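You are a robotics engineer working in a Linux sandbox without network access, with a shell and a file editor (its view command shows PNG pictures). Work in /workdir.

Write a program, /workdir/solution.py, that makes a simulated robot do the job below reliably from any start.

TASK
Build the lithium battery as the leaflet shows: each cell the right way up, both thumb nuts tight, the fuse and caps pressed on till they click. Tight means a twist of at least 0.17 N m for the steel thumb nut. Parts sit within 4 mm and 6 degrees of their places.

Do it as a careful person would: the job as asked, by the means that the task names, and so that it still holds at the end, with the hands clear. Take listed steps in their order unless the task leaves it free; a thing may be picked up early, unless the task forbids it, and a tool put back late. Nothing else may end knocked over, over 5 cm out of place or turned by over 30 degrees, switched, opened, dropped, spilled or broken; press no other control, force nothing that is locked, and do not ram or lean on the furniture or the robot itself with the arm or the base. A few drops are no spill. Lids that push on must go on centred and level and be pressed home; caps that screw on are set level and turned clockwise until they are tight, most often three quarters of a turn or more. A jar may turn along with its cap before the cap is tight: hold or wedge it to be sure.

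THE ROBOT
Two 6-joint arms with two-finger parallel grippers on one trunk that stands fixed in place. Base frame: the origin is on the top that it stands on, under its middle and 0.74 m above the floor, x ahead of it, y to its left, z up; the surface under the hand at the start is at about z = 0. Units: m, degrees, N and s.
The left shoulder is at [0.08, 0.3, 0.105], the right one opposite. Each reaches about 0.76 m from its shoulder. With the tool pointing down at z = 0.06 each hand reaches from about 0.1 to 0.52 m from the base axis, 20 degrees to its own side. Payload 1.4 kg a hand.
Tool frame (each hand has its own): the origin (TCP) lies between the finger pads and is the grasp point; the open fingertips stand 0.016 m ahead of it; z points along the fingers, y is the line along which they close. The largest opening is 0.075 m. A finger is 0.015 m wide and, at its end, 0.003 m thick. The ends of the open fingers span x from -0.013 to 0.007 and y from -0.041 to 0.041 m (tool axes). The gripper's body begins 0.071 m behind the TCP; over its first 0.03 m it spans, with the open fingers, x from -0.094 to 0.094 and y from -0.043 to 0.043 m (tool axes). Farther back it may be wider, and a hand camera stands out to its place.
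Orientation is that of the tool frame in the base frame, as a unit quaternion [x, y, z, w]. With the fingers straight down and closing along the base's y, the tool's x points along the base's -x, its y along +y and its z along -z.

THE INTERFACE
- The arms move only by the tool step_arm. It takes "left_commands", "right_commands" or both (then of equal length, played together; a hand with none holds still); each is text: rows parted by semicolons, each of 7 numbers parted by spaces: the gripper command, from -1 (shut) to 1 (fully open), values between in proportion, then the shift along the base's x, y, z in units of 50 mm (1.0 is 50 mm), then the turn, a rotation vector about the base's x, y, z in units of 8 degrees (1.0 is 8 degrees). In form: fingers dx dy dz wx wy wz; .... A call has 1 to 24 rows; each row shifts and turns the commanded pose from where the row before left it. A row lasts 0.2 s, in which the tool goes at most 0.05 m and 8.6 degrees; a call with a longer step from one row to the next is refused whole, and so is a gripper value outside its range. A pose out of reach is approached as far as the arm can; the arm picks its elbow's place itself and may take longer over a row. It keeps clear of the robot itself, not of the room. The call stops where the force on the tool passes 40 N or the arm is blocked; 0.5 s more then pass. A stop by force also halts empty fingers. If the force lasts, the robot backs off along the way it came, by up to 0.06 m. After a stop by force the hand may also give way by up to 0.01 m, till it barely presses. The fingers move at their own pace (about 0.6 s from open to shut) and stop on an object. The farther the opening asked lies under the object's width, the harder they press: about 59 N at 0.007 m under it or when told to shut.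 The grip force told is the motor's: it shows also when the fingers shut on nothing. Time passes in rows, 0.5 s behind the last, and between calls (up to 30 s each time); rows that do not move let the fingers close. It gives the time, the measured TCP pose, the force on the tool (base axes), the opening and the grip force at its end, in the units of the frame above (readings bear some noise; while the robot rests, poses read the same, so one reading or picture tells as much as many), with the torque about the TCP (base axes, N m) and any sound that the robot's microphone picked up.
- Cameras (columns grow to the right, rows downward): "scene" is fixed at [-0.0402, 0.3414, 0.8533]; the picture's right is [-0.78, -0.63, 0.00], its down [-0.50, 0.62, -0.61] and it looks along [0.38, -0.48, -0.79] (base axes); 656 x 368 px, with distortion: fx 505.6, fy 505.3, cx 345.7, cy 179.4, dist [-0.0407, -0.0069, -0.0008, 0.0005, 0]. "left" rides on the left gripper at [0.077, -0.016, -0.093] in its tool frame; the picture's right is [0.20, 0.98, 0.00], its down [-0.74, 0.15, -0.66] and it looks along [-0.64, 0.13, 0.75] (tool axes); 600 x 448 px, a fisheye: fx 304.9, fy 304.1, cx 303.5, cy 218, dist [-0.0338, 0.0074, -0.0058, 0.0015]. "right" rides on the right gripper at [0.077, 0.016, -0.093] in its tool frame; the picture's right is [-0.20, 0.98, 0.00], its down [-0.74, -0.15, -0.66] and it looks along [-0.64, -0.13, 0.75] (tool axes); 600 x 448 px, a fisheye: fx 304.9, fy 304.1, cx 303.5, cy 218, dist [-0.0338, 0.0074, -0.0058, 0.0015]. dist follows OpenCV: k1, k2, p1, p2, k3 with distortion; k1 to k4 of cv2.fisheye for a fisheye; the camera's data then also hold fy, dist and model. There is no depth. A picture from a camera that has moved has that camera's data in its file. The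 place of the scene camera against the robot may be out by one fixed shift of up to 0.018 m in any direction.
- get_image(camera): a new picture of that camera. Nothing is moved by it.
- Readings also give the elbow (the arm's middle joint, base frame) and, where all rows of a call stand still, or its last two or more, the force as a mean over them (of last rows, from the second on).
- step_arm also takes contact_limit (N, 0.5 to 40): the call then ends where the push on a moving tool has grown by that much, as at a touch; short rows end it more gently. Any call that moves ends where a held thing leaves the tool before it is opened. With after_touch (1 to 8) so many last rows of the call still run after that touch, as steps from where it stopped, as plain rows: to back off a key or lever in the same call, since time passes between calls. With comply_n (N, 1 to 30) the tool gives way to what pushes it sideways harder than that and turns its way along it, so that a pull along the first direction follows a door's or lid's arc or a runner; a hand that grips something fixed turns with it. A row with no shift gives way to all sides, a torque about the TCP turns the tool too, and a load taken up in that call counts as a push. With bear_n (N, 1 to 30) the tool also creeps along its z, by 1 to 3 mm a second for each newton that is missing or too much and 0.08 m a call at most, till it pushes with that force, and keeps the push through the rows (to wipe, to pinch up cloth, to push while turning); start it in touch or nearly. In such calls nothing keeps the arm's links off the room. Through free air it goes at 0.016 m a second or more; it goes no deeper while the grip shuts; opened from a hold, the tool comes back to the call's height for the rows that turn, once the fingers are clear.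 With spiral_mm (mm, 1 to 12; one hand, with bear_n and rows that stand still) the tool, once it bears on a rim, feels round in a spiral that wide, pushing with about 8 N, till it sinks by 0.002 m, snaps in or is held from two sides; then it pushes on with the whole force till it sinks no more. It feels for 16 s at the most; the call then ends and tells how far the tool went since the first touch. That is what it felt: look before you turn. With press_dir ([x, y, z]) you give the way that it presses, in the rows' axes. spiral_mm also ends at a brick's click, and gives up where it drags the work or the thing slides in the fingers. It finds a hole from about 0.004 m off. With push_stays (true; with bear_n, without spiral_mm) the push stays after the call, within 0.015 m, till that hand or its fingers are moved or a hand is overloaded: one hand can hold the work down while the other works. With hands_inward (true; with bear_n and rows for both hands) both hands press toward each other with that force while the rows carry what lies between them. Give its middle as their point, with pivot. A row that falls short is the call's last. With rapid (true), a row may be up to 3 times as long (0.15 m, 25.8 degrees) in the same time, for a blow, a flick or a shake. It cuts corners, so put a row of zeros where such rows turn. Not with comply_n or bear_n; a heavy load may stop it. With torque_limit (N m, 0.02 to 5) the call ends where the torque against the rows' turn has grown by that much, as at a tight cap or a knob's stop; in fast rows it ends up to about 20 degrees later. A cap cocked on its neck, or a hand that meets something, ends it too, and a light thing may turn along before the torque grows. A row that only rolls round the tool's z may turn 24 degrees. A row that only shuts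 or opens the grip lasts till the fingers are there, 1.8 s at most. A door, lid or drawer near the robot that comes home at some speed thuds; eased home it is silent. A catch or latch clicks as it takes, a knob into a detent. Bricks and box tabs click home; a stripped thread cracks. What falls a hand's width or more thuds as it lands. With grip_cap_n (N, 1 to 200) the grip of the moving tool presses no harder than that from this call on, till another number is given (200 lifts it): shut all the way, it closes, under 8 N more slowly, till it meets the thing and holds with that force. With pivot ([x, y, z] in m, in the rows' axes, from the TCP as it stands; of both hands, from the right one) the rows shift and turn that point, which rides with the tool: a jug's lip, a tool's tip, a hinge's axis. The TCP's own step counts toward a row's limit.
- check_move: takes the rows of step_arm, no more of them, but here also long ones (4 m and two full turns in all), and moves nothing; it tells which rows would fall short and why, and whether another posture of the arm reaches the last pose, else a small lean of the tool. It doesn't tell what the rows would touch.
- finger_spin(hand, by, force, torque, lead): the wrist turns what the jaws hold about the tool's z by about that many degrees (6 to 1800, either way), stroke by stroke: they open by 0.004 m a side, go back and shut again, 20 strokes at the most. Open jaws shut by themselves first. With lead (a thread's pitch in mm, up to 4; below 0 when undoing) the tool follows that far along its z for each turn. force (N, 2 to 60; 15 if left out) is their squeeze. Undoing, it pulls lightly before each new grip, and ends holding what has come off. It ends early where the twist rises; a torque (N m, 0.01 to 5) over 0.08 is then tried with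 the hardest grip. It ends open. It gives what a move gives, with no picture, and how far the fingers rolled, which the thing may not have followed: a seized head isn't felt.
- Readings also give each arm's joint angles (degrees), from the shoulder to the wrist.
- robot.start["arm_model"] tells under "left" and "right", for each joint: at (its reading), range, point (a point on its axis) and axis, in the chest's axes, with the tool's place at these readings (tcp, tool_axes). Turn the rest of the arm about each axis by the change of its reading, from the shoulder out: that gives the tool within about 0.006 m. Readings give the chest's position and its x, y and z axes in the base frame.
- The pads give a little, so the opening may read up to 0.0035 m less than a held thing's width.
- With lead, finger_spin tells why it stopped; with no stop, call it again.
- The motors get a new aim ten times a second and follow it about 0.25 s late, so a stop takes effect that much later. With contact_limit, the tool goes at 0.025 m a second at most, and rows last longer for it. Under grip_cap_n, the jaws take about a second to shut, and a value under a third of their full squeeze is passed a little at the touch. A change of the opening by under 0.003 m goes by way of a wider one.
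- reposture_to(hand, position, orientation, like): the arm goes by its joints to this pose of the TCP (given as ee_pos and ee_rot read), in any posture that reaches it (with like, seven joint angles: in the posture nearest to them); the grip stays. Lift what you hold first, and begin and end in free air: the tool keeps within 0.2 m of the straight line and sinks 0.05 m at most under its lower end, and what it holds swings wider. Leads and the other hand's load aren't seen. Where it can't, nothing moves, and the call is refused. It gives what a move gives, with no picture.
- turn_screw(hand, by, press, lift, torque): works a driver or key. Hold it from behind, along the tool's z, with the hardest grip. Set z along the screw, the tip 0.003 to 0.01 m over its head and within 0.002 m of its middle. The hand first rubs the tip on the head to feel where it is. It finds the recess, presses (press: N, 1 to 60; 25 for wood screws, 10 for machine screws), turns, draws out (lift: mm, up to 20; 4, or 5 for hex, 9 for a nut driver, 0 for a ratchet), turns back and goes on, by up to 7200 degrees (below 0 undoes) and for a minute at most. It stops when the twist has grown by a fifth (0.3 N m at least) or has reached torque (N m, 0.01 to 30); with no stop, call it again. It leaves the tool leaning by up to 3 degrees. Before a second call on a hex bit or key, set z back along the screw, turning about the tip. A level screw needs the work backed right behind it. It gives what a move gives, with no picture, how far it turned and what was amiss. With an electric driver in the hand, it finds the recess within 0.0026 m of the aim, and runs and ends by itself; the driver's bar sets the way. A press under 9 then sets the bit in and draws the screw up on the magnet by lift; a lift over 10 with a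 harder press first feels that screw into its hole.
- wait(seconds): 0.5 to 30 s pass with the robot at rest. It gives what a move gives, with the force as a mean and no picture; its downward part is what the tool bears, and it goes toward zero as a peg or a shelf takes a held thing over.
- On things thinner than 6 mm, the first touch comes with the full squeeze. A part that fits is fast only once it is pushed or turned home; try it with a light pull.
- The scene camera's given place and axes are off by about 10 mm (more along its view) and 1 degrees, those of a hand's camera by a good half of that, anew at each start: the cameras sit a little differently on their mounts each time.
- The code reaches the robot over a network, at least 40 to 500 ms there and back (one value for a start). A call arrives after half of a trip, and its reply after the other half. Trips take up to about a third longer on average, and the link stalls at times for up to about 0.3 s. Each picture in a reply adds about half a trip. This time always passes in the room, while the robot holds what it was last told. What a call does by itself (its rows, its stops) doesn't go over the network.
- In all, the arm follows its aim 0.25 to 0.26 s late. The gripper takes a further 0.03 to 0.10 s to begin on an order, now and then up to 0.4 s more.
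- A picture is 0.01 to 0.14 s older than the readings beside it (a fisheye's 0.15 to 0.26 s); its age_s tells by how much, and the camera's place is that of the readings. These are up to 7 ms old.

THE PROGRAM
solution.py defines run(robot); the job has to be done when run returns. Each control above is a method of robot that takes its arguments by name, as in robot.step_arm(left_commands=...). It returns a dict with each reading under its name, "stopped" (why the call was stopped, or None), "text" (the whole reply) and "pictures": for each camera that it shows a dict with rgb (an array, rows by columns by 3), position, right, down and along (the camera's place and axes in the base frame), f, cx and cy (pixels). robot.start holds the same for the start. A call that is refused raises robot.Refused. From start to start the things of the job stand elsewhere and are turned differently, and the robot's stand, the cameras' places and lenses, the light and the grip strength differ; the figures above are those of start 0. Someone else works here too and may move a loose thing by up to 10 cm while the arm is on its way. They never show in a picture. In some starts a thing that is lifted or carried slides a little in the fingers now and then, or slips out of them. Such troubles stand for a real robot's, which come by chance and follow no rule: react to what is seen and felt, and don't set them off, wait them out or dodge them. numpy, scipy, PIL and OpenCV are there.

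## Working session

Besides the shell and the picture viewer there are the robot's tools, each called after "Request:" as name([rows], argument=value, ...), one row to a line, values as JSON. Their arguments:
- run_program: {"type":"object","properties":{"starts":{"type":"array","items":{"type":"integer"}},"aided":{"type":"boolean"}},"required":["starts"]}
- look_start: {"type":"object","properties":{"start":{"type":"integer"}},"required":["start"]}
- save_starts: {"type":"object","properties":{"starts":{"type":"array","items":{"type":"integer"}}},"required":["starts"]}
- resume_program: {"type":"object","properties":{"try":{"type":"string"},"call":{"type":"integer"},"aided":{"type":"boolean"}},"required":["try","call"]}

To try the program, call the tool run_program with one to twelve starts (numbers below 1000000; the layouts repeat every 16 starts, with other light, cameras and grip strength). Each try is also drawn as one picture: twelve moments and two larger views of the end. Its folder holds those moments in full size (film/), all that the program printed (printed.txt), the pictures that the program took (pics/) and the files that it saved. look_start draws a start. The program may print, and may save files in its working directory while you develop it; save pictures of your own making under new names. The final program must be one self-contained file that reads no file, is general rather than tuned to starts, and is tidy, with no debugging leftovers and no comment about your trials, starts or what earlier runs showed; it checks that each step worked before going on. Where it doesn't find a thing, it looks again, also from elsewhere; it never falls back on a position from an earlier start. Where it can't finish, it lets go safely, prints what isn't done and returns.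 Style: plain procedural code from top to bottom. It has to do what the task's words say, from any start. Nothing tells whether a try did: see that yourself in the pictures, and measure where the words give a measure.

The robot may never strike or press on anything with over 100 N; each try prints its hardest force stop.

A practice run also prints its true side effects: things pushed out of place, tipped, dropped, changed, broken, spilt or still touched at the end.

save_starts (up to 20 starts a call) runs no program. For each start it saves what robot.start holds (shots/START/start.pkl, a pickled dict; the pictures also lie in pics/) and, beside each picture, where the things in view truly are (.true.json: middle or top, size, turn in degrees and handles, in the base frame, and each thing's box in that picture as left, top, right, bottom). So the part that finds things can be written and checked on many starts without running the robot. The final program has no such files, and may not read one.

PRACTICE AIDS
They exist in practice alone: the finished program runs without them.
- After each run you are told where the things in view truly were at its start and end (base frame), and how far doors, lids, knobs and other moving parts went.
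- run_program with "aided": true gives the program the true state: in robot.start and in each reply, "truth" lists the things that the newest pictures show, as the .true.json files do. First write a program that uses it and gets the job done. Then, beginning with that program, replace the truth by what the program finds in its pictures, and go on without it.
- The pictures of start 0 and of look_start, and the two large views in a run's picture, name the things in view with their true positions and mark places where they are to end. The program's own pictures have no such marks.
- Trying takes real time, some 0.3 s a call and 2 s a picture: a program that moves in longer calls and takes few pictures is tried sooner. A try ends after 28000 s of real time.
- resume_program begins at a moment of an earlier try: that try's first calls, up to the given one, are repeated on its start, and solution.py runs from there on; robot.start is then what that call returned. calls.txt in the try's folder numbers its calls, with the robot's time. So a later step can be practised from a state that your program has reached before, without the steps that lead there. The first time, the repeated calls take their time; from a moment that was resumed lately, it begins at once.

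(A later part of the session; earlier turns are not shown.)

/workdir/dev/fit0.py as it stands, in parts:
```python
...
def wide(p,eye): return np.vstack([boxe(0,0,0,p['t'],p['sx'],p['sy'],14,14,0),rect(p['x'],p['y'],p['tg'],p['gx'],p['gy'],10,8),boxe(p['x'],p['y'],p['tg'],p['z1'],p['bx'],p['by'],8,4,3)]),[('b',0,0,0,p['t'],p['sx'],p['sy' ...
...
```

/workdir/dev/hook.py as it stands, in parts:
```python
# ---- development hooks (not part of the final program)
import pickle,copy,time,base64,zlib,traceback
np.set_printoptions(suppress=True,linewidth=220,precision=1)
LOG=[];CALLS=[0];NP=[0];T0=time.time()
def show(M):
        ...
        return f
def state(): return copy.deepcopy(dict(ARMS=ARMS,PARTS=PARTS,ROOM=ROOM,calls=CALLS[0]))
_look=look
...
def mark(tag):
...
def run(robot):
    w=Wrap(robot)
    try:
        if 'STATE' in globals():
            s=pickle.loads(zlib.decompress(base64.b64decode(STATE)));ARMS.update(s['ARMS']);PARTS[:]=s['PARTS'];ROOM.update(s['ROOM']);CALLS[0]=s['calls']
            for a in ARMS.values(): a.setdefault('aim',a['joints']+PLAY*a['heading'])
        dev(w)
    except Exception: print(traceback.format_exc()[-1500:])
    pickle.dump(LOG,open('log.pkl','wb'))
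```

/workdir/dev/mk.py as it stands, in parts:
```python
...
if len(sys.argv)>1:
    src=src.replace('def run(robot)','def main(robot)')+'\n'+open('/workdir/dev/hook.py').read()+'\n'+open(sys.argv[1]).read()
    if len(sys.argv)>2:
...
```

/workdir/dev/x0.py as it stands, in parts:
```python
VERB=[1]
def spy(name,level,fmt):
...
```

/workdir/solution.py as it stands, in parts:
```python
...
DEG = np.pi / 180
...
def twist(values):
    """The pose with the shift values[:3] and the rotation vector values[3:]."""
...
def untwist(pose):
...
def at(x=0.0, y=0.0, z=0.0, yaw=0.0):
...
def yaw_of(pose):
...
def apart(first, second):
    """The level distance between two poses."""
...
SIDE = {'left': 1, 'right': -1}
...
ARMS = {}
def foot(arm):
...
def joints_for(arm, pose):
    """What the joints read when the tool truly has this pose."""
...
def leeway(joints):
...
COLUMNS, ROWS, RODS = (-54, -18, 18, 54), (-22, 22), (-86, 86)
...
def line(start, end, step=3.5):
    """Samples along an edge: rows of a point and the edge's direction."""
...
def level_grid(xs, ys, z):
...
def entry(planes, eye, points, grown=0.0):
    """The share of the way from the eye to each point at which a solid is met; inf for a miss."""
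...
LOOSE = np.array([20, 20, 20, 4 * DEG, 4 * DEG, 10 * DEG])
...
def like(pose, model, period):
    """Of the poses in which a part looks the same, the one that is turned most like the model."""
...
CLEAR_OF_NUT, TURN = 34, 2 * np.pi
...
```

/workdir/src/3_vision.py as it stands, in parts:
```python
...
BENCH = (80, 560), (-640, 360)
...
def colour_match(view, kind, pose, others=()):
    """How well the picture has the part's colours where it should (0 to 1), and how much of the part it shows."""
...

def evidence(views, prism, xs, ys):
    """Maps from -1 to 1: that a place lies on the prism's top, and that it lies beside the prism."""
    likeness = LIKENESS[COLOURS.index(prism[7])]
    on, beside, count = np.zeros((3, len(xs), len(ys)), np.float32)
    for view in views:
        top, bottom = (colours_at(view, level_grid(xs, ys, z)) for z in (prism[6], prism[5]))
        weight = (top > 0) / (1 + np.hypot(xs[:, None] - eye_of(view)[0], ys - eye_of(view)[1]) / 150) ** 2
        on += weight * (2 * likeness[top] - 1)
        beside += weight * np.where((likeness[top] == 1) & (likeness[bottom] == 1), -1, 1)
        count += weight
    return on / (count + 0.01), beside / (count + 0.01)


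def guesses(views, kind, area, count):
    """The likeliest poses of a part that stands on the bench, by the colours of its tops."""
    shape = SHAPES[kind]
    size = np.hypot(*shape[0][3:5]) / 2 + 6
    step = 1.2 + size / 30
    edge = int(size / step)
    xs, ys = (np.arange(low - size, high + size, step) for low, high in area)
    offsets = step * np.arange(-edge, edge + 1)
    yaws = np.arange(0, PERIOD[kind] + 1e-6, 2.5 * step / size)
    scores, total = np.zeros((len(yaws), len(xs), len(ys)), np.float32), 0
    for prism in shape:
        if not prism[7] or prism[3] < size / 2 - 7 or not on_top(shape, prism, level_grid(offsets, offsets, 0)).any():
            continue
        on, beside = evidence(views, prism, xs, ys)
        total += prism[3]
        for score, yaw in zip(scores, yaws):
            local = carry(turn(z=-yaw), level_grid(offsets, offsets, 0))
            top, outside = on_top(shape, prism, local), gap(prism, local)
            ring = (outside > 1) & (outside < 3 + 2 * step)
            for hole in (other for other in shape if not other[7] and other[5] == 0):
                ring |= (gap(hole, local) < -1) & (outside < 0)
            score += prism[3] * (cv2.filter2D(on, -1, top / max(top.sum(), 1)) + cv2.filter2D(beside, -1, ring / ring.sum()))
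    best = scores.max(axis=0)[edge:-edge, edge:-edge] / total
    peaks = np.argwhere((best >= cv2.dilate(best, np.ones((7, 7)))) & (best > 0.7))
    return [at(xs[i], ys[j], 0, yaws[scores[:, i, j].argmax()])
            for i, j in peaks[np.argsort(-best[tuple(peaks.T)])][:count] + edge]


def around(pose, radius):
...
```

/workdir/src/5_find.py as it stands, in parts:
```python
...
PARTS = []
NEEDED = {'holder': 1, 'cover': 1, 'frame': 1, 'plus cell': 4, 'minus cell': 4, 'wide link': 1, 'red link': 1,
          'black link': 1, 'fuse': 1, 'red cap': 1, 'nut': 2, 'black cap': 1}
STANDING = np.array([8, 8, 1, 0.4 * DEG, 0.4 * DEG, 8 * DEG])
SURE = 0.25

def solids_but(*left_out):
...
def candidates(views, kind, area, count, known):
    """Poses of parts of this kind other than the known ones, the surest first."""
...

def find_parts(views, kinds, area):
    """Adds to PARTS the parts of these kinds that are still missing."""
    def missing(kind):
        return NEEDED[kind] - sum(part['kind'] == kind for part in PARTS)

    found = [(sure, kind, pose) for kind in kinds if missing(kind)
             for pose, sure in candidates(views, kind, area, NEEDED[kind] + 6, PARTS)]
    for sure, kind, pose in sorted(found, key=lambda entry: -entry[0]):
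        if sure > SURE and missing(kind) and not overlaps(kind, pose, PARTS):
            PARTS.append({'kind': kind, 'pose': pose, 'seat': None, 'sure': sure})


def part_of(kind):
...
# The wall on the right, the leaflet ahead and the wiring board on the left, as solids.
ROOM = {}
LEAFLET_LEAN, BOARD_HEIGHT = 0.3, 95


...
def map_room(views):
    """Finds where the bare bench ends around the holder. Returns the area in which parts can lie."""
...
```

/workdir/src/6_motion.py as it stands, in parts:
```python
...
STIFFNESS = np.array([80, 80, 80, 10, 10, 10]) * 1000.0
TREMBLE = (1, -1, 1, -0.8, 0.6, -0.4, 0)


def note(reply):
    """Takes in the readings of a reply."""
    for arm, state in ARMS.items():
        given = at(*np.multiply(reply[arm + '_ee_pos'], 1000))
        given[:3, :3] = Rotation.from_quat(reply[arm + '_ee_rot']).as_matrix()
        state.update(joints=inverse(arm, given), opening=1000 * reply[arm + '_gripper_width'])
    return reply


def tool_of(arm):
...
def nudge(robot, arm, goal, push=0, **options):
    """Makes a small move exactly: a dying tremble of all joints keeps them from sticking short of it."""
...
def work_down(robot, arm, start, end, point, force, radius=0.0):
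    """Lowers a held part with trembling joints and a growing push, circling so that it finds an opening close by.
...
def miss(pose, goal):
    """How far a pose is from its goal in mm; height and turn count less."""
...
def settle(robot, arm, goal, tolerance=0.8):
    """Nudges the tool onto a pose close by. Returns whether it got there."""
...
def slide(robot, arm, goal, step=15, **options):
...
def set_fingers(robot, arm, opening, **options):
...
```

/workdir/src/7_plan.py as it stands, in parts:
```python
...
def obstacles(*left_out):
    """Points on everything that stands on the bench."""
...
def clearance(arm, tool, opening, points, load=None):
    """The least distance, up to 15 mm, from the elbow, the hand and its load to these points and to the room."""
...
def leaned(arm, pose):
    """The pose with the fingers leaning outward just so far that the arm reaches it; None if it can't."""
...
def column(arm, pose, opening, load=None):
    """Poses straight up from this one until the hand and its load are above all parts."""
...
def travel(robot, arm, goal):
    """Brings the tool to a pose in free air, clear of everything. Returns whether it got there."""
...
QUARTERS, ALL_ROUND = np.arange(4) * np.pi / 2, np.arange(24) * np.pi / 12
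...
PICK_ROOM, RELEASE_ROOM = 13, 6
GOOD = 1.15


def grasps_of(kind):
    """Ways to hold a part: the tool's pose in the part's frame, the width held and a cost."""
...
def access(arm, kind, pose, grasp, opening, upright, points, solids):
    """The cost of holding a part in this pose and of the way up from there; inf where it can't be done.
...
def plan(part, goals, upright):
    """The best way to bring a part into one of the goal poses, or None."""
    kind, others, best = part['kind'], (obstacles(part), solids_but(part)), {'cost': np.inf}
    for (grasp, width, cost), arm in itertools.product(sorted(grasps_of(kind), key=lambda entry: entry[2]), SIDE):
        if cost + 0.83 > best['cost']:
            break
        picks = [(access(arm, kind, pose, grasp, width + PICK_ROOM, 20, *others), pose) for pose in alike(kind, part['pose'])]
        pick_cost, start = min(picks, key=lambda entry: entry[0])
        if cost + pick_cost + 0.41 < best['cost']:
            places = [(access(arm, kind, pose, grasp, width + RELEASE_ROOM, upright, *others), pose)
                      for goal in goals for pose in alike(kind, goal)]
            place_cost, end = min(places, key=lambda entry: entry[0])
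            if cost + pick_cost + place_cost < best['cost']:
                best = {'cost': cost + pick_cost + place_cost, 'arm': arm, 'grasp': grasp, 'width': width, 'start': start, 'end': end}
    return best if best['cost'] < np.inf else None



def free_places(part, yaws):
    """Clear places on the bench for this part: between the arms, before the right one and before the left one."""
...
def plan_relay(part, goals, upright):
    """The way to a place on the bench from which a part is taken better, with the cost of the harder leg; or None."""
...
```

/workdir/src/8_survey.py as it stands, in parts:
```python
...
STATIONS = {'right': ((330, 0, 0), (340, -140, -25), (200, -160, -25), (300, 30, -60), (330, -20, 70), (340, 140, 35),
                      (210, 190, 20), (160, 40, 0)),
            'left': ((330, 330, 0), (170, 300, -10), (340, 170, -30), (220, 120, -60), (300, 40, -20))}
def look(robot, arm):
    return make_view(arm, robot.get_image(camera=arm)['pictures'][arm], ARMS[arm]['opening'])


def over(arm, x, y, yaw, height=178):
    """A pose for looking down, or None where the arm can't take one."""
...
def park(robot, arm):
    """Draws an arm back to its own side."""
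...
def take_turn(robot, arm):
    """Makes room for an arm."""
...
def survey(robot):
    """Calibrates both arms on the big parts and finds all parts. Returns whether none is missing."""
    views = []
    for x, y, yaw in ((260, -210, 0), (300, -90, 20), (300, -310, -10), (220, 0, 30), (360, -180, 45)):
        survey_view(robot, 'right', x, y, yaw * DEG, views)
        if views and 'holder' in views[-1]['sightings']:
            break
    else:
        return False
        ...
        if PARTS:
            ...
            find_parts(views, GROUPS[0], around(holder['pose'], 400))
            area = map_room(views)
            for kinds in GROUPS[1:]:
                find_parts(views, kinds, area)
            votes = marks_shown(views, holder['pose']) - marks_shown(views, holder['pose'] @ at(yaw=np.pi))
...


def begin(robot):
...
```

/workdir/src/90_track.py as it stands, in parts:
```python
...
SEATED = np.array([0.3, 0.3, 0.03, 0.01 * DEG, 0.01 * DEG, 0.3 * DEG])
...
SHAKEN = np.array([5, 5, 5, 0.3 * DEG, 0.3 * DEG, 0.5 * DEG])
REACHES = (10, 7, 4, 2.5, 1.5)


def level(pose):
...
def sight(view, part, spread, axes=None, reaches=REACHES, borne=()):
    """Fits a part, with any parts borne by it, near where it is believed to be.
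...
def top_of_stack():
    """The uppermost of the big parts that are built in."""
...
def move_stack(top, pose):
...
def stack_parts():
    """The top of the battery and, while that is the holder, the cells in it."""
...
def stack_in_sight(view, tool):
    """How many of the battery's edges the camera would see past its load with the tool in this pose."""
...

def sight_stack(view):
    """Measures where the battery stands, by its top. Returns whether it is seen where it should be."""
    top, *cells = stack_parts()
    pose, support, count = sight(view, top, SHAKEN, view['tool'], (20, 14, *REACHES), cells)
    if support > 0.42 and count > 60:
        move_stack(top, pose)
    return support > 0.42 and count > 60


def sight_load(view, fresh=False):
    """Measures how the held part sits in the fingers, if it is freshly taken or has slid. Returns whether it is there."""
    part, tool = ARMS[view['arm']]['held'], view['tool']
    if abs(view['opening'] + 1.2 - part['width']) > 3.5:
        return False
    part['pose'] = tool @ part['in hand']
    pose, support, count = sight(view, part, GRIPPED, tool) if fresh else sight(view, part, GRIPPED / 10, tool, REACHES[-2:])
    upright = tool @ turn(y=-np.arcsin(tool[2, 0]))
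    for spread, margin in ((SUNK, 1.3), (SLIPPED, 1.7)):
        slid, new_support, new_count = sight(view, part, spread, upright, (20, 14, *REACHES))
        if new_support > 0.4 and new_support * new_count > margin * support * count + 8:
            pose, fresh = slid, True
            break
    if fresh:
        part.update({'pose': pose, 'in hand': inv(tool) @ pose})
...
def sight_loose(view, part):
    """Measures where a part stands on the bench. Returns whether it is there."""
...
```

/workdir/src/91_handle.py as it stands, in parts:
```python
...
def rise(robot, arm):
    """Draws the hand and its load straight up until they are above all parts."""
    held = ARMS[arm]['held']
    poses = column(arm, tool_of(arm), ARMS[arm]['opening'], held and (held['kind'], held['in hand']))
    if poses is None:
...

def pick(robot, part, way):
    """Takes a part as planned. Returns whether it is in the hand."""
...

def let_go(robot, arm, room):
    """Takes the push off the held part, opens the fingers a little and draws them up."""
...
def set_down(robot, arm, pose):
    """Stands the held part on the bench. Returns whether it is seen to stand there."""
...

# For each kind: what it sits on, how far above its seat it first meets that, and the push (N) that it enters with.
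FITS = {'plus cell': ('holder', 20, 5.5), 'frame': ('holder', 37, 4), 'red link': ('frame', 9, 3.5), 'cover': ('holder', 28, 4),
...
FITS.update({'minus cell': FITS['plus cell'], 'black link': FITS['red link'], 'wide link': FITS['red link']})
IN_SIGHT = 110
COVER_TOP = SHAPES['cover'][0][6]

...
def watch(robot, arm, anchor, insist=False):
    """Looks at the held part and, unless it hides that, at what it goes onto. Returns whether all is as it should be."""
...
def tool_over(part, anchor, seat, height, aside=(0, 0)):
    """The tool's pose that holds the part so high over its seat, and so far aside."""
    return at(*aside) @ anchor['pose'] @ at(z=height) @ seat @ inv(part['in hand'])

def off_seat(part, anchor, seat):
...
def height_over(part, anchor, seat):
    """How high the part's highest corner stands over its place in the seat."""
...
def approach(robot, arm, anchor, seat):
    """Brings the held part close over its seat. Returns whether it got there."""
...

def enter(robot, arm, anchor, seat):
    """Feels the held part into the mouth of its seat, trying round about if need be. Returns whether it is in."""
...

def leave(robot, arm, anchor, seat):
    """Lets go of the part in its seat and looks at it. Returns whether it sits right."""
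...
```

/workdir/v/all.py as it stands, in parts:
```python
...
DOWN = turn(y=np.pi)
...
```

View /workdir/v/a.png

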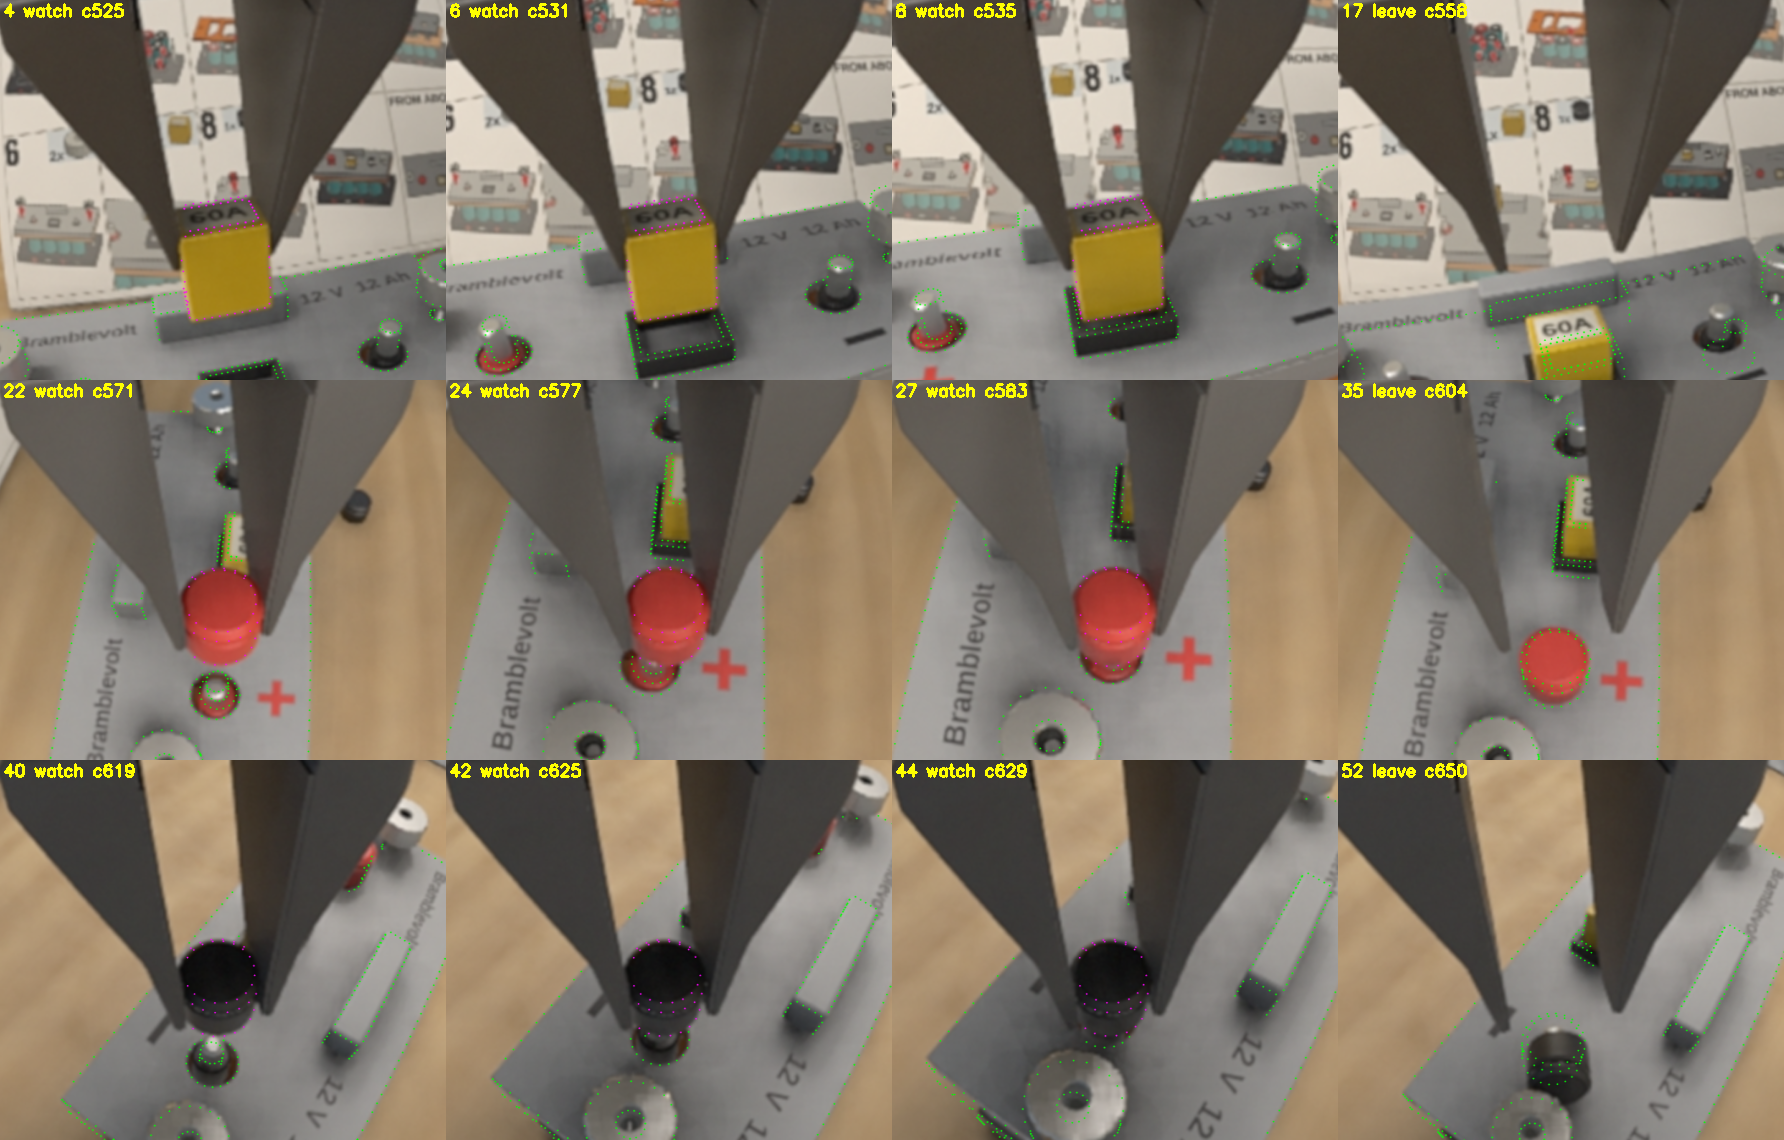

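```bash
cd /workdir
python3 - <<'E'
def sub(p,*pairs):
    s=open(p).read()
    for a,b in pairs:
        assert a in s,(p,a)
        s=s.replace(a,b)
    open(p,'w').write(s)
sub('src/6_motion.py',("TREMBLE = (1, -1, 1, -0.8, 0.6, -0.4, 0)\n","TREMBLE = (1, -1, 1, -0.8, 0.6, -0.4, 0)\nHEARD = []\n"),
 ('''    """Takes in the readings of a reply."""
''','''    """Takes in the readings of a reply and its sounds."""
    HEARD.extend(line for line in reply['text'].splitlines() if line.startswith('heard'))
'''))
sub('src/8_survey.py',("robot.get_image(camera=arm)['pictures']","note(robot.get_image(camera=arm))['pictures']"))
sub('src/3_vision.py',("def evidence(views, prism, xs, ys):","def evidence(views, prism, xs, ys, height):"),
 ("level_grid(xs, ys, z)) for z in (prism[6], prism[5]))","level_grid(xs, ys, height + z)) for z in (prism[6], prism[5]))"),
 ("def guesses(views, kind, area, count):\n    \"\"\"The likeliest poses of a part that stands on the bench, by","def guesses(views, kind, area, count, height=0):\n    \"\"\"The likeliest poses of a part that stands at this height, by"),
 ("evidence(views, prism, xs, ys)\n","evidence(views, prism, xs, ys, height)\n"),("at(xs[i], ys[j], 0, yaws","at(xs[i], ys[j], height, yaws"))
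sub('src/5_find.py',("def find_parts(views, kinds, area):","def missing(kind):\n    return NEEDED[kind] - sum(part['kind'] == kind for part in PARTS)\n\n\ndef forget(part):\n    PARTS[:] = [other for other in PARTS if other is not part]\n\n\ndef find_parts(views, kinds, area, least=SURE):"),
 ("    def missing(kind):\n        return NEEDED[kind] - sum(part['kind'] == kind for part in PARTS)\n\n",""),
 ("if sure > SURE and","if sure > least and"),(", 'sure': sure}","}"),("SURE = 0.25","SURE, VERY_SURE = 0.25, 0.4"))
sub('src/8_survey.py',("            area = map_room(views)\n","            BARE_BENCH[:] = map_room(views)\n"),("find_parts(views, kinds, area)","find_parts(views, kinds, BARE_BENCH)"))
sub('src/5_find.py',("ROOM = {}\n","ROOM = {}\nBARE_BENCH = list(BENCH)\n"))
sub('src/7_plan.py',("GOOD = 1.15\n","GOOD = 1.15\n# What has gone wrong is avoided from then on: each entry is a kind of part, an arm and a grasp.\nFAILED = []\n"),
 ("        picks = [(access","        cost += 0.6 * sum(entry[:2] == (kind, arm) and np.allclose(entry[2], grasp) for entry in FAILED)\n        picks = [(access"),
 ("< np.inf else None\n\n\n\n","< np.inf else None\n\n\n"))

p='src/90_track.py';s=open(p).read()
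a=s.index("def sight_stack");b=s.index("def sight_load")
s=s[:a]+'''def sight_stack(view):
    """Measures where the battery stands, by its top; it may have been moved. Returns whether it is seen."""
    top, *cells = stack_parts()
    last, sideways = top['pose'], (view['tool'] @ view['mount'])[:3, :2]

    def starts():
        yield [last], 0.55
        yield [at(*sideways @ shift) @ last for shift in itertools.product((-6, 0, 6), repeat=2)], 0.42
        yield [like(pose, last, np.pi) for pose in guesses([view], top['kind'], around(last, 130), 4, last[2, 3])], 0.55

    for poses, least in starts():
        fits = [(last, 0, 0)]
        for pose in poses:
            move_stack(top, pose)
            fits.append(sight(view, top, SHAKEN if apart(pose, last) < 10 else LOOSE, view['tool'], (20, 14, *REACHES), cells))
        pose, support, _ = max(fits, key=lambda found: found[1] * (found[2] > 60))
        move_stack(top, pose if support > least else last)
        if support > least:
            return True
    return False


'''+s[b:]
s+='''

def in_view(view, part):
    return colour_match(view, part['kind'], part['pose'], solids_but(part))[1] > 0.5


def spot(view, part):
    """Measures where a loose part stands, or finds it close by if it has been moved. Returns whether it is seen."""
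    if sight_loose(view, part):
        return True
    found = candidates([view], part['kind'], around(part['pose'], 120), 4, [other for other in PARTS if other is not part])
    if found and found[0][1] > VERY_SURE:
        part['pose'] = level(found[0][0])
    return bool(found) and found[0][1] > VERY_SURE


def review(view, target):
    """Measures anew what stands round a part that is to be taken."""
    for part in PARTS:
        if part['seat'] is None and part is not target and apart(part['pose'], target['pose']) < 150 and in_view(view, part):
            spot(view, part)
    if apart(top_of_stack()['pose'], target['pose']) < 220 and stack_in_sight(view, view['tool']) > 2 * IN_SIGHT:
        sight_stack(view)
'''
s=s.replace("REACHES = (10, 7, 4, 2.5, 1.5)\n","REACHES = (10, 7, 4, 2.5, 1.5)\nIN_SIGHT = 110\n")
open(p,'w').write(s)

p='src/91_handle.py';s=open(p).read()
s=s.replace("IN_SIGHT = 110\n","")
a=s.index("def pick(");b=s.index("def let_go")
s=s[:a]+'''def reach_for(robot, part, way):
    """Brings the open fingers round a part, and forgets the part if it isn't there. Returns whether they are round it."""
    arm, grasp, opening = way['arm'], way['grasp'], way['width'] + PICK_ROOM
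    part['pose'], ARMS[arm]['told opening'] = way['start'], opening
    if not take_turn(robot, arm) or not travel(robot, arm, column(arm, part['pose'] @ grasp, opening)[-1]):
        return False
    seen = False
    for height in (32, 4, 0):
        view, before = look(robot, arm), part['pose']
        if height == 32:
            review(view, part)
        if in_view(view, part):
            seen = spot(view, part)
            if not seen:
                forget(part)
                return False
        goal = at(z=height) @ part['pose'] @ grasp
        if (apart(before, part['pose']) > 15 or leeway(joints_for(arm, part['pose'] @ grasp)) < 0
                or clearance(arm, part['pose'] @ grasp, opening, obstacles(part)) < 0):
            return False
        if height and not travel(robot, arm, leaned(arm, goal) if height > 20 else goal):
            return False
    return seen and (settle(robot, arm, goal, 1.0) or miss(tool_of(arm), goal) < 2.5)


def pick(robot, part, way):
    """Takes a part as planned. Returns whether it is in the hand."""
    arm, grasp = way['arm'], way['grasp']
    if not reach_for(robot, part, way):
        return False
    off = untwist(inv(tool_of(arm)) @ part['pose'] @ grasp)
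    set_fingers(robot, arm, 0)
    part.update({'in hand': twist(off * [1, 0, 1, 0, 1, 0]) @ inv(grasp), 'width': way['width']})
    ARMS[arm]['held'] = part
    if not holds(arm):
        return False
    rise(robot, arm)
    return sight_load(look(robot, arm), fresh=True)


'''+s[b:]
a=s.index("# For each kind: what it sits on");b=s.index("COVER_TOP =")
s=s[:a]+'''# For each kind: what it sits on, how far above its seat it first meets that, the push (N) that it enters with,
# the radius in which it can slide about on the rim, and how far off it may land and still go in.
FITS = {'plus cell': ('holder', 20, 5.5, 1.5, 2), 'frame': ('holder', 37, 4, 1.5, 2.5), 'red link': ('frame', 9, 3.5, 1.5, 1.7),
        'cover': ('holder', 28, 4, 1.5, 2.5), 'nut': ('holder', 7.3, 3, 1, 1.7), 'fuse': ('cover', 8, 11, 0.6, 1.3),
        'red cap': ('red link', 12.7, 7, 0, 1.2), 'black cap': ('black link', 12.7, 7, 0, 1.2)}
FITS.update({'minus cell': FITS['plus cell'], 'black link': FITS['red link'], 'wide link': FITS['red link']})
CLICKING = ('fuse', 'red cap', 'black cap')
'''+s[b:]
s=s.replace("return at(*aside) @ anchor['pose'] @ at(z=height) @ seat @ inv(part['in hand'])","return anchor['pose'] @ seat @ at(*aside, height) @ inv(part['in hand'])")
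a=s.index("def enter");b=s.index("def leave")
s=s[:a]+'''def next_aim(misses, catch):
    """Where the mouth most likely is, against where it is seen to be, after these touchdowns have missed it."""
    grid = level_grid(*[np.arange(-6, 6.1, 0.5)] * 2, 0)[..., :2]
    odds = np.exp(-norm(grid, axis=-1) / 1.5)
    for missed in misses:
        odds *= 1 - 0.85 * np.exp(-(norm(grid - missed, axis=-1) / catch) ** 4)
    return grid.reshape(-1, 2)[cv2.GaussianBlur(odds, (0, 0), catch).argmax()]


def enter(robot, arm, anchor, seat):
    """Feels the held part into the mouth of its seat, trying round about if need be. Returns whether it is in."""
    part, misses = ARMS[arm]['held'], []
    _, mouth, force, radius, catch = FITS[part['kind']]
    for _ in range(10):
        aside = next_aim(misses, catch)
        for _ in range(4):
            nudge(robot, arm, tool_over(part, anchor, seat, mouth + 3, aside))
            if not watch(robot, arm, anchor):
                return False
            off = off_seat(part, anchor, seat) - [*aside, mouth + 3, 0, 0, 0]
            if norm(off[:2]) < 0.6 * catch and abs(off[2]) < 2 and norm(off[3:]) < 1.2 * DEG:
                break
        work_down(robot, arm, tool_over(part, anchor, seat, mouth + 2, aside), tool_over(part, anchor, seat, mouth - 1, aside),
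                  part['pose'][:3, 3], force, radius)
        if not watch(robot, arm, anchor):
            return False
        landed = off_seat(part, anchor, seat)[:2]
        if height_over(part, anchor, seat) < mouth - min(4, 0.35 * mouth) and norm(landed) < 4.5:
            return True
        misses.append(aside if radius > 0.8 else landed)
        if norm(landed) > 4:
            slide(robot, arm, at(z=mouth + 3 - off_seat(part, anchor, seat)[2]) @ tool_of(arm))
    return False


def push_home(robot, arm, anchor, seat):
    """Works the part down into its seat, until it clicks if it is of that kind. Returns whether it is there."""
    part = ARMS[arm]['held']
    clicks = part['kind'] in CLICKING
    for force in (14, 19, 26) if clicks else (4, 6, 9):
        start = tool_over(part, anchor, seat, max(0, off_seat(part, anchor, seat)[2] - 2))
        work_down(robot, arm, start, tool_over(part, anchor, seat, 0), part['pose'][:3, 3], force)
        if not watch(robot, arm, anchor):
            return False
        if height_over(part, anchor, seat) < 3.5 and (not clicks or any('snap' in sound for sound in HEARD)):
            return True
    return height_over(part, anchor, seat) < 1.3


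'''+s[b:]
open(p,'w').write(s)
sub('src/90_track.py',("def sight_load(",'''def holds(arm):
    """Whether the fingers are as far apart as the part that they should hold is wide."""
    return ARMS[arm]['held'] is not None and abs(ARMS[arm]['opening'] + 1.2 - ARMS[arm]['held']['width']) < 3.5


def sight_load('''),("    if abs(view['opening'] + 1.2 - part['width']) > 3.5:\n","    if not holds(view['arm']):\n"))
E
cat > src/93_task.py <<'E'


# ---------------------------------------------------------------- when a part is not where it was

def search(robot, arm, place):
    """Looks for the missing parts, first round a place and then all over the bench. Returns whether all are found."""
    (x, y), middle, views = place[:2, 3], part_of('holder')['pose'][1, 3], []
    stations = [(arm, None)] + [(own, (x + dx, y + dy, yaw * DEG)) for own in sorted(SIDE, key=lambda own: own != arm)
                                for dx, dy, yaw in ((30, 0, 0), (0, -60, -60), (0, 60, 60))]
    stations += [(own, (x, middle + y, yaw * DEG)) for own in STATIONS for x, y, yaw in STATIONS[own]]
    for own, station in stations:
        if not any(map(missing, NEEDED)):
            return True
        pose = station and over(own, *station)
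        if station is None or (pose is not None and take_turn(robot, own) and travel(robot, own, pose)):
            views.append(look(robot, own))
            find_parts(views[-1:], NEEDED, BARE_BENCH, VERY_SURE)
    find_parts(views, NEEDED, BARE_BENCH)
    return not any(map(missing, NEEDED))


def free_hand(robot, arm):
    """Stands what the hand still holds on the bench, or forgets where that is if it has lost it, and draws the hand up."""
    part = ARMS[arm]['held']
    if holds(arm):
        rise(robot, arm)
        grasp, others = inv(part['in hand']), (obstacles(part), solids_but(part))
        places = [(access(arm, part['kind'], pose, grasp, part['width'] + PICK_ROOM, 10, *others), pose)
                  for place in free_places(part, [0]) for pose in (place @ at(yaw=yaw) for yaw in ALL_ROUND)]
        cost, pose = min(places, key=lambda entry: entry[0], default=(np.inf, None))
        if cost < np.inf and set_down(robot, arm, pose):
            part = None
    if ARMS[arm]['held'] is not None and not holds(arm):
        let_go(robot, arm, PICK_ROOM)
    if part is not None and ARMS[arm]['held'] is None:
        forget(part)
    rise(robot, arm)


# ---------------------------------------------------------------- the job

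def choose(kind, seat):
    """A loose part of this kind and the way to its seat or, where that is awkward, to a better place on the bench."""
    anchor = part_of(FITS[kind][0])
    goals, upright = [at(*anchor['pose'][:2, 3], anchor['seat'][2, 3], yaw_of(anchor['pose'])) @ seat], FITS[kind][1] + 8
    ways = []
    for part in sorted((part for part in PARTS if part['kind'] == kind and part['seat'] is None), key=lambda part: -remoteness(part['pose'])):
        ways.append((plan(part, goals, upright) or {'cost': np.inf}, part))
        if ways[-1][0]['cost'] < 1.4:
            break
    way, part = min(ways, key=lambda entry: entry[0]['cost'])
    if way['cost'] < np.inf:
        way['seat'] = seat @ inv(goals[0]) @ way['end']
    for _, other in ways:
        relay = way['cost'] > 1.7 and other.get('moves', 0) < 2 and plan_relay(other, goals, upright)
        if relay and relay['cost'] + 0.3 < way['cost']:
            way, part = relay, other
    return part, way


def remoteness(pose):
    return min(norm(pose[:2, 3] - foot(arm)[:2]) for arm in SIDE)


def put_in(robot, arm, seat):
    """Puts the held part into its seat. Returns whether it is seen to sit there."""
    part = ARMS[arm]['held']
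    anchor = part_of(FITS[part['kind']][0])
    HEARD.clear()
    for _ in range(2):
        if approach(robot, arm, anchor, seat) and enter(robot, arm, anchor, seat) and push_home(robot, arm, anchor, seat):
            return leave(robot, arm, anchor, seat)
        if not holds(arm):
            break
        rise(robot, arm)
    return False


def build_in(robot, kind, seat):
    """Fetches a part of this kind and puts it into a seat, trying again if that goes wrong. Returns whether it is in."""
    for _ in range(8):
        part, way = choose(kind, seat)
        if way['cost'] == np.inf:
            return False
        arm = way['arm']
        if pick(robot, part, way):
            if 'seat' in way and put_in(robot, arm, way['seat']):
                return True
            if 'seat' not in way and set_down(robot, arm, way['end']):
                part['moves'] = part.get('moves', 0) + 1
                continue
        FAILED.append((kind, arm, way['grasp']))
        place = tool_of(arm)
        free_hand(robot, arm)
        if ARMS[arm]['held'] is not None or not search(robot, arm, place):
            return False
    return False


def steps():
    """The leaflet's steps in their order: a name and the seats that are filled in it."""
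    wells = [('plus cell' if x in COLUMNS[::2] else 'minus cell', at(x, y, 6)) for x in COLUMNS for y in ROWS]
    wells.sort(key=lambda well: -remoteness(part_of('holder')['pose'] @ well[1]))
    return [('cells', wells), ('frame', [('frame', at(z=76))]),
            ('links', [('wide link', at()), ('red link', at(-54)), ('black link', at(54))]),
            ('cover', [('cover', at(z=85))]), ('nuts', [('nut', at(x, 0, 105.7)) for x in RODS]),
            ('fuse', [('fuse', at(0, -20, COVER_TOP))]), ('caps', [(kind, at(0, -12, 24.8)) for kind in ('red cap', 'black cap')])]


def build(robot, undone):
    """Works through the steps, striking each off the list once it is done."""
    if not survey(robot):
        print('Not all parts were found.')
        return
    for name, seats in steps():
        for kind, seat in seats:
            if not build_in(robot, kind, seat):
                print(f'A {kind} could not be put in.')
                return
        if name == 'nuts' and not fasten(robot, *[part for part in PARTS if part['kind'] == 'nut']):
            print('The nuts could not be tightened.')
            return
        undone.remove(name)


def run(robot):
    undone = ['cells', 'frame', 'links', 'cover', 'nuts', 'fuse', 'caps']
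    begin(robot)
    build(robot, undone)
    for arm in SIDE:
        park(robot, arm)
    print('Not done: ' + ', '.join(undone) if undone else 'The battery is built.')
E
cat dev/x0.py > dev/full.py; cat >> dev/full.py <<'E'
spy('gauge',1,lambda r,robot,arm,g:'%s %s'%(r,show(ARMS[arm]['held']['in hand'])[:3]))
spy('next_aim',2,lambda r,m,c:r if m else '')
for n in('search','free_hand','reach_for','tighten'): spy(n,1,lambda r,*a:r)
spy('run_nut',1,lambda r,robot,n,s,a:'%s %s %.1f range %.0f'%(r,s['arm'],a/TURN,(s['last']-s['first'])/DEG))
spy('survey',1,lambda r,*a:'%s %s'%(r,[(p['kind'],*p['pose'][:2,3].round().astype(int).tolist()) for p in PARTS]))
_bi=build_in
def build_in(robot,kind,seat):
    mark('begin '+kind);return _bi(robot,kind,seat)
_fa=fasten
def fasten(*a):
    mark('fasten');return _fa(*a)
def dev(robot):
    VERB[0]=2;main(robot);mark('end')
E
python3 - <<'E'
p='/workdir/dev/hook.py';s=open(p).read()
s=s.replace("import pickle,copy","import builtins\nOUT=[]\ndef print(*a,**k): OUT.append(' '.join(map(str,a)))\nimport pickle,copy")
s=s.replace("    pickle.dump(LOG,","    open('out.txt','w').write('\\n'.join(OUT)+'\\n');builtins.print('\\n'.join(l[:200] for l in OUT[-TAIL:]))\n    pickle.dump(LOG,")
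s=s.replace("LOG=[];","TAIL=4;LOG=[];")
s=s.replace("ROOM=ROOM,calls","ROOM=ROOM,BARE=BARE_BENCH,FAILED=FAILED,calls").replace("CALLS[0]=s['calls']","CALLS[0]=s['calls'];BARE_BENCH[:]=s.get('BARE',BENCH);FAILED[:]=s.get('FAILED',[])")
open(p,'w').write(s)
E
python3 dev/mk.py dev/full.py; python3 -m pyflakes solution.py 2>&1 | head; python3 -c "import solution"; wc solution.py
```

```text
python3.13: No module named pyflakes
 1847 11607 88594 solution.py
```

```bash
cd /workdir; cat > dev/sub.py <<'E'
def sub(p,*pairs):
    p='/workdir/'+p;s=open(p).read()
    for a,b in pairs:
        assert s.count(a)==1,(p,s.count(a),a)
        s=s.replace(a,b)
    open(p,'w').write(s)
def cut(p,a,b,new):
    p='/workdir/'+p;s=open(p).read();i=s.index(a);j=s.index(b,i+1) if b else len(s)
    open(p,'w').write(s[:i]+new+s[j:])
E
python3 - <<'E'
exec(open('/workdir/dev/sub.py').read())
sub('src/90_track.py',('''    """Whether the fingers are as far apart as the part that they should hold is wide."""
    return ARMS[arm]['held'] is not None and abs(ARMS[arm]['opening'] + 1.2 - ARMS[arm]['held']['width']) < 3.5
''','''    """Whether the fingers still have their load between them."""
    return ARMS[arm]['held'] is not None and ARMS[arm]['opening'] > 4
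'''))
sub('src/91_handle.py',('''    ARMS[arm]['held'] = part
    if not holds(arm):
        return False
''','''    if abs(ARMS[arm]['opening'] + 1.2 - way['width']) > 3.5:
        set_fingers(robot, arm, way['width'] + PICK_ROOM)
        return False
    ARMS[arm]['held'] = part
'''))
cut('src/91_handle.py','def leave',None,'''def sits(view, part):
    """Whether a part is seen in its seat."""
    if not sight_stack(view):
        return False
    if part is top_of_stack():
        return abs(part_of('holder')['pose'][2, 3]) < 5 and part['pose'][2, 2] > np.cos(2.5 * DEG)
    pose, support, _ = sight(view, part, SEATED * [1, 1, 30, 1, 1, 1])
    return support > 0.33 and norm(untwist(inv(part['pose']) @ pose)[:3]) < 6


def leave(robot, arm, anchor, seat):
    """Lets go of the part in its seat and looks at it, if need be twice. Returns whether it is seen there."""
    part = ARMS[arm]['held']
    part.update(seat=anchor['seat'] @ seat, pose=anchor['pose'] @ seat)
    let_go(robot, arm, RELEASE_ROOM)
    if sits(look(robot, arm), part):
        return True
    return travel(robot, arm, over(arm, *part['pose'][:2, 3], yaw_of(tool_of(arm) @ DOWN), 190)) and sits(look(robot, arm), part)
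''')
sub('src/7_plan.py',('''    held = ARMS[arm]['held']
    load, points = held and''','''    if goal is None:
        return False
    held = ARMS[arm]['held']
    load, points = held and'''))
sub('src/93_task.py',('''            return leave(robot, arm, anchor, seat)
''','''            return leave(robot, arm, anchor, seat) or not came_out(robot, arm, part)
'''),('''def put_in(''','''def came_out(robot, arm, part):
    """Whether a part that was put into its seat turns up on the bench."""
    forget(part)
    if search(robot, arm, part['pose']):
        return True
    PARTS.append(part)
    return False


def put_in('''),("    for _ in range(8):\n","    FAILED.clear()\n    for _ in range(8):\n"),
("""        if station is None or (pose is not None and take_turn""","""        if station is None or (take_turn"""))
E
python3 dev/mk.py dev/full.py; python3 -c "import solution"
```

```text
(no output)
```

Request:
run_program(starts=[48,49,50])

```text
start 48: the program ran to its end; ended at 7 s after 3 calls; force stops 0; side effects: none; picture: runs/037_start48/film.png
truly, at the start (base frame, m): 
truly, at the end (base frame, m): 
Traceback (most recent call last):
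  File "solution.py", line 1824, in run
    dev(w)
    ~~~^^^
  File "solution.py", line 1865, in dev
    VERB[0]=2;main(robot);mark('end')
              ~~~~^^^^^^^

start 49: the program ran to its end; ended at 8 s after 3 calls; force stops 0; side effects: none; picture: runs/037_start49/film.png
truly, at the start (base frame, m): 
truly, at the end (base frame, m): 
Traceback (most recent call last):
  File "solution.py", line 1824, in run
    dev(w)
    ~~~^^^
  File "solution.py", line 1865, in dev
    VERB[0]=2;main(robot);mark('end')
              ~~~~^^^^^^^

start 50: the program ran to its end; ended at 8 s after 3 calls; force stops 0; side effects: none; picture: runs/037_start50/film.png
truly, at the start (base frame, m): 
truly, at the end (base frame, m): 
Traceback (most recent call last):
  File "solution.py", line 1824, in run
    dev(w)
    ~~~^^^
  File "solution.py", line 1865, in dev
    VERB[0]=2;main(robot);mark('end')
              ~~~~^^^^^^^
```

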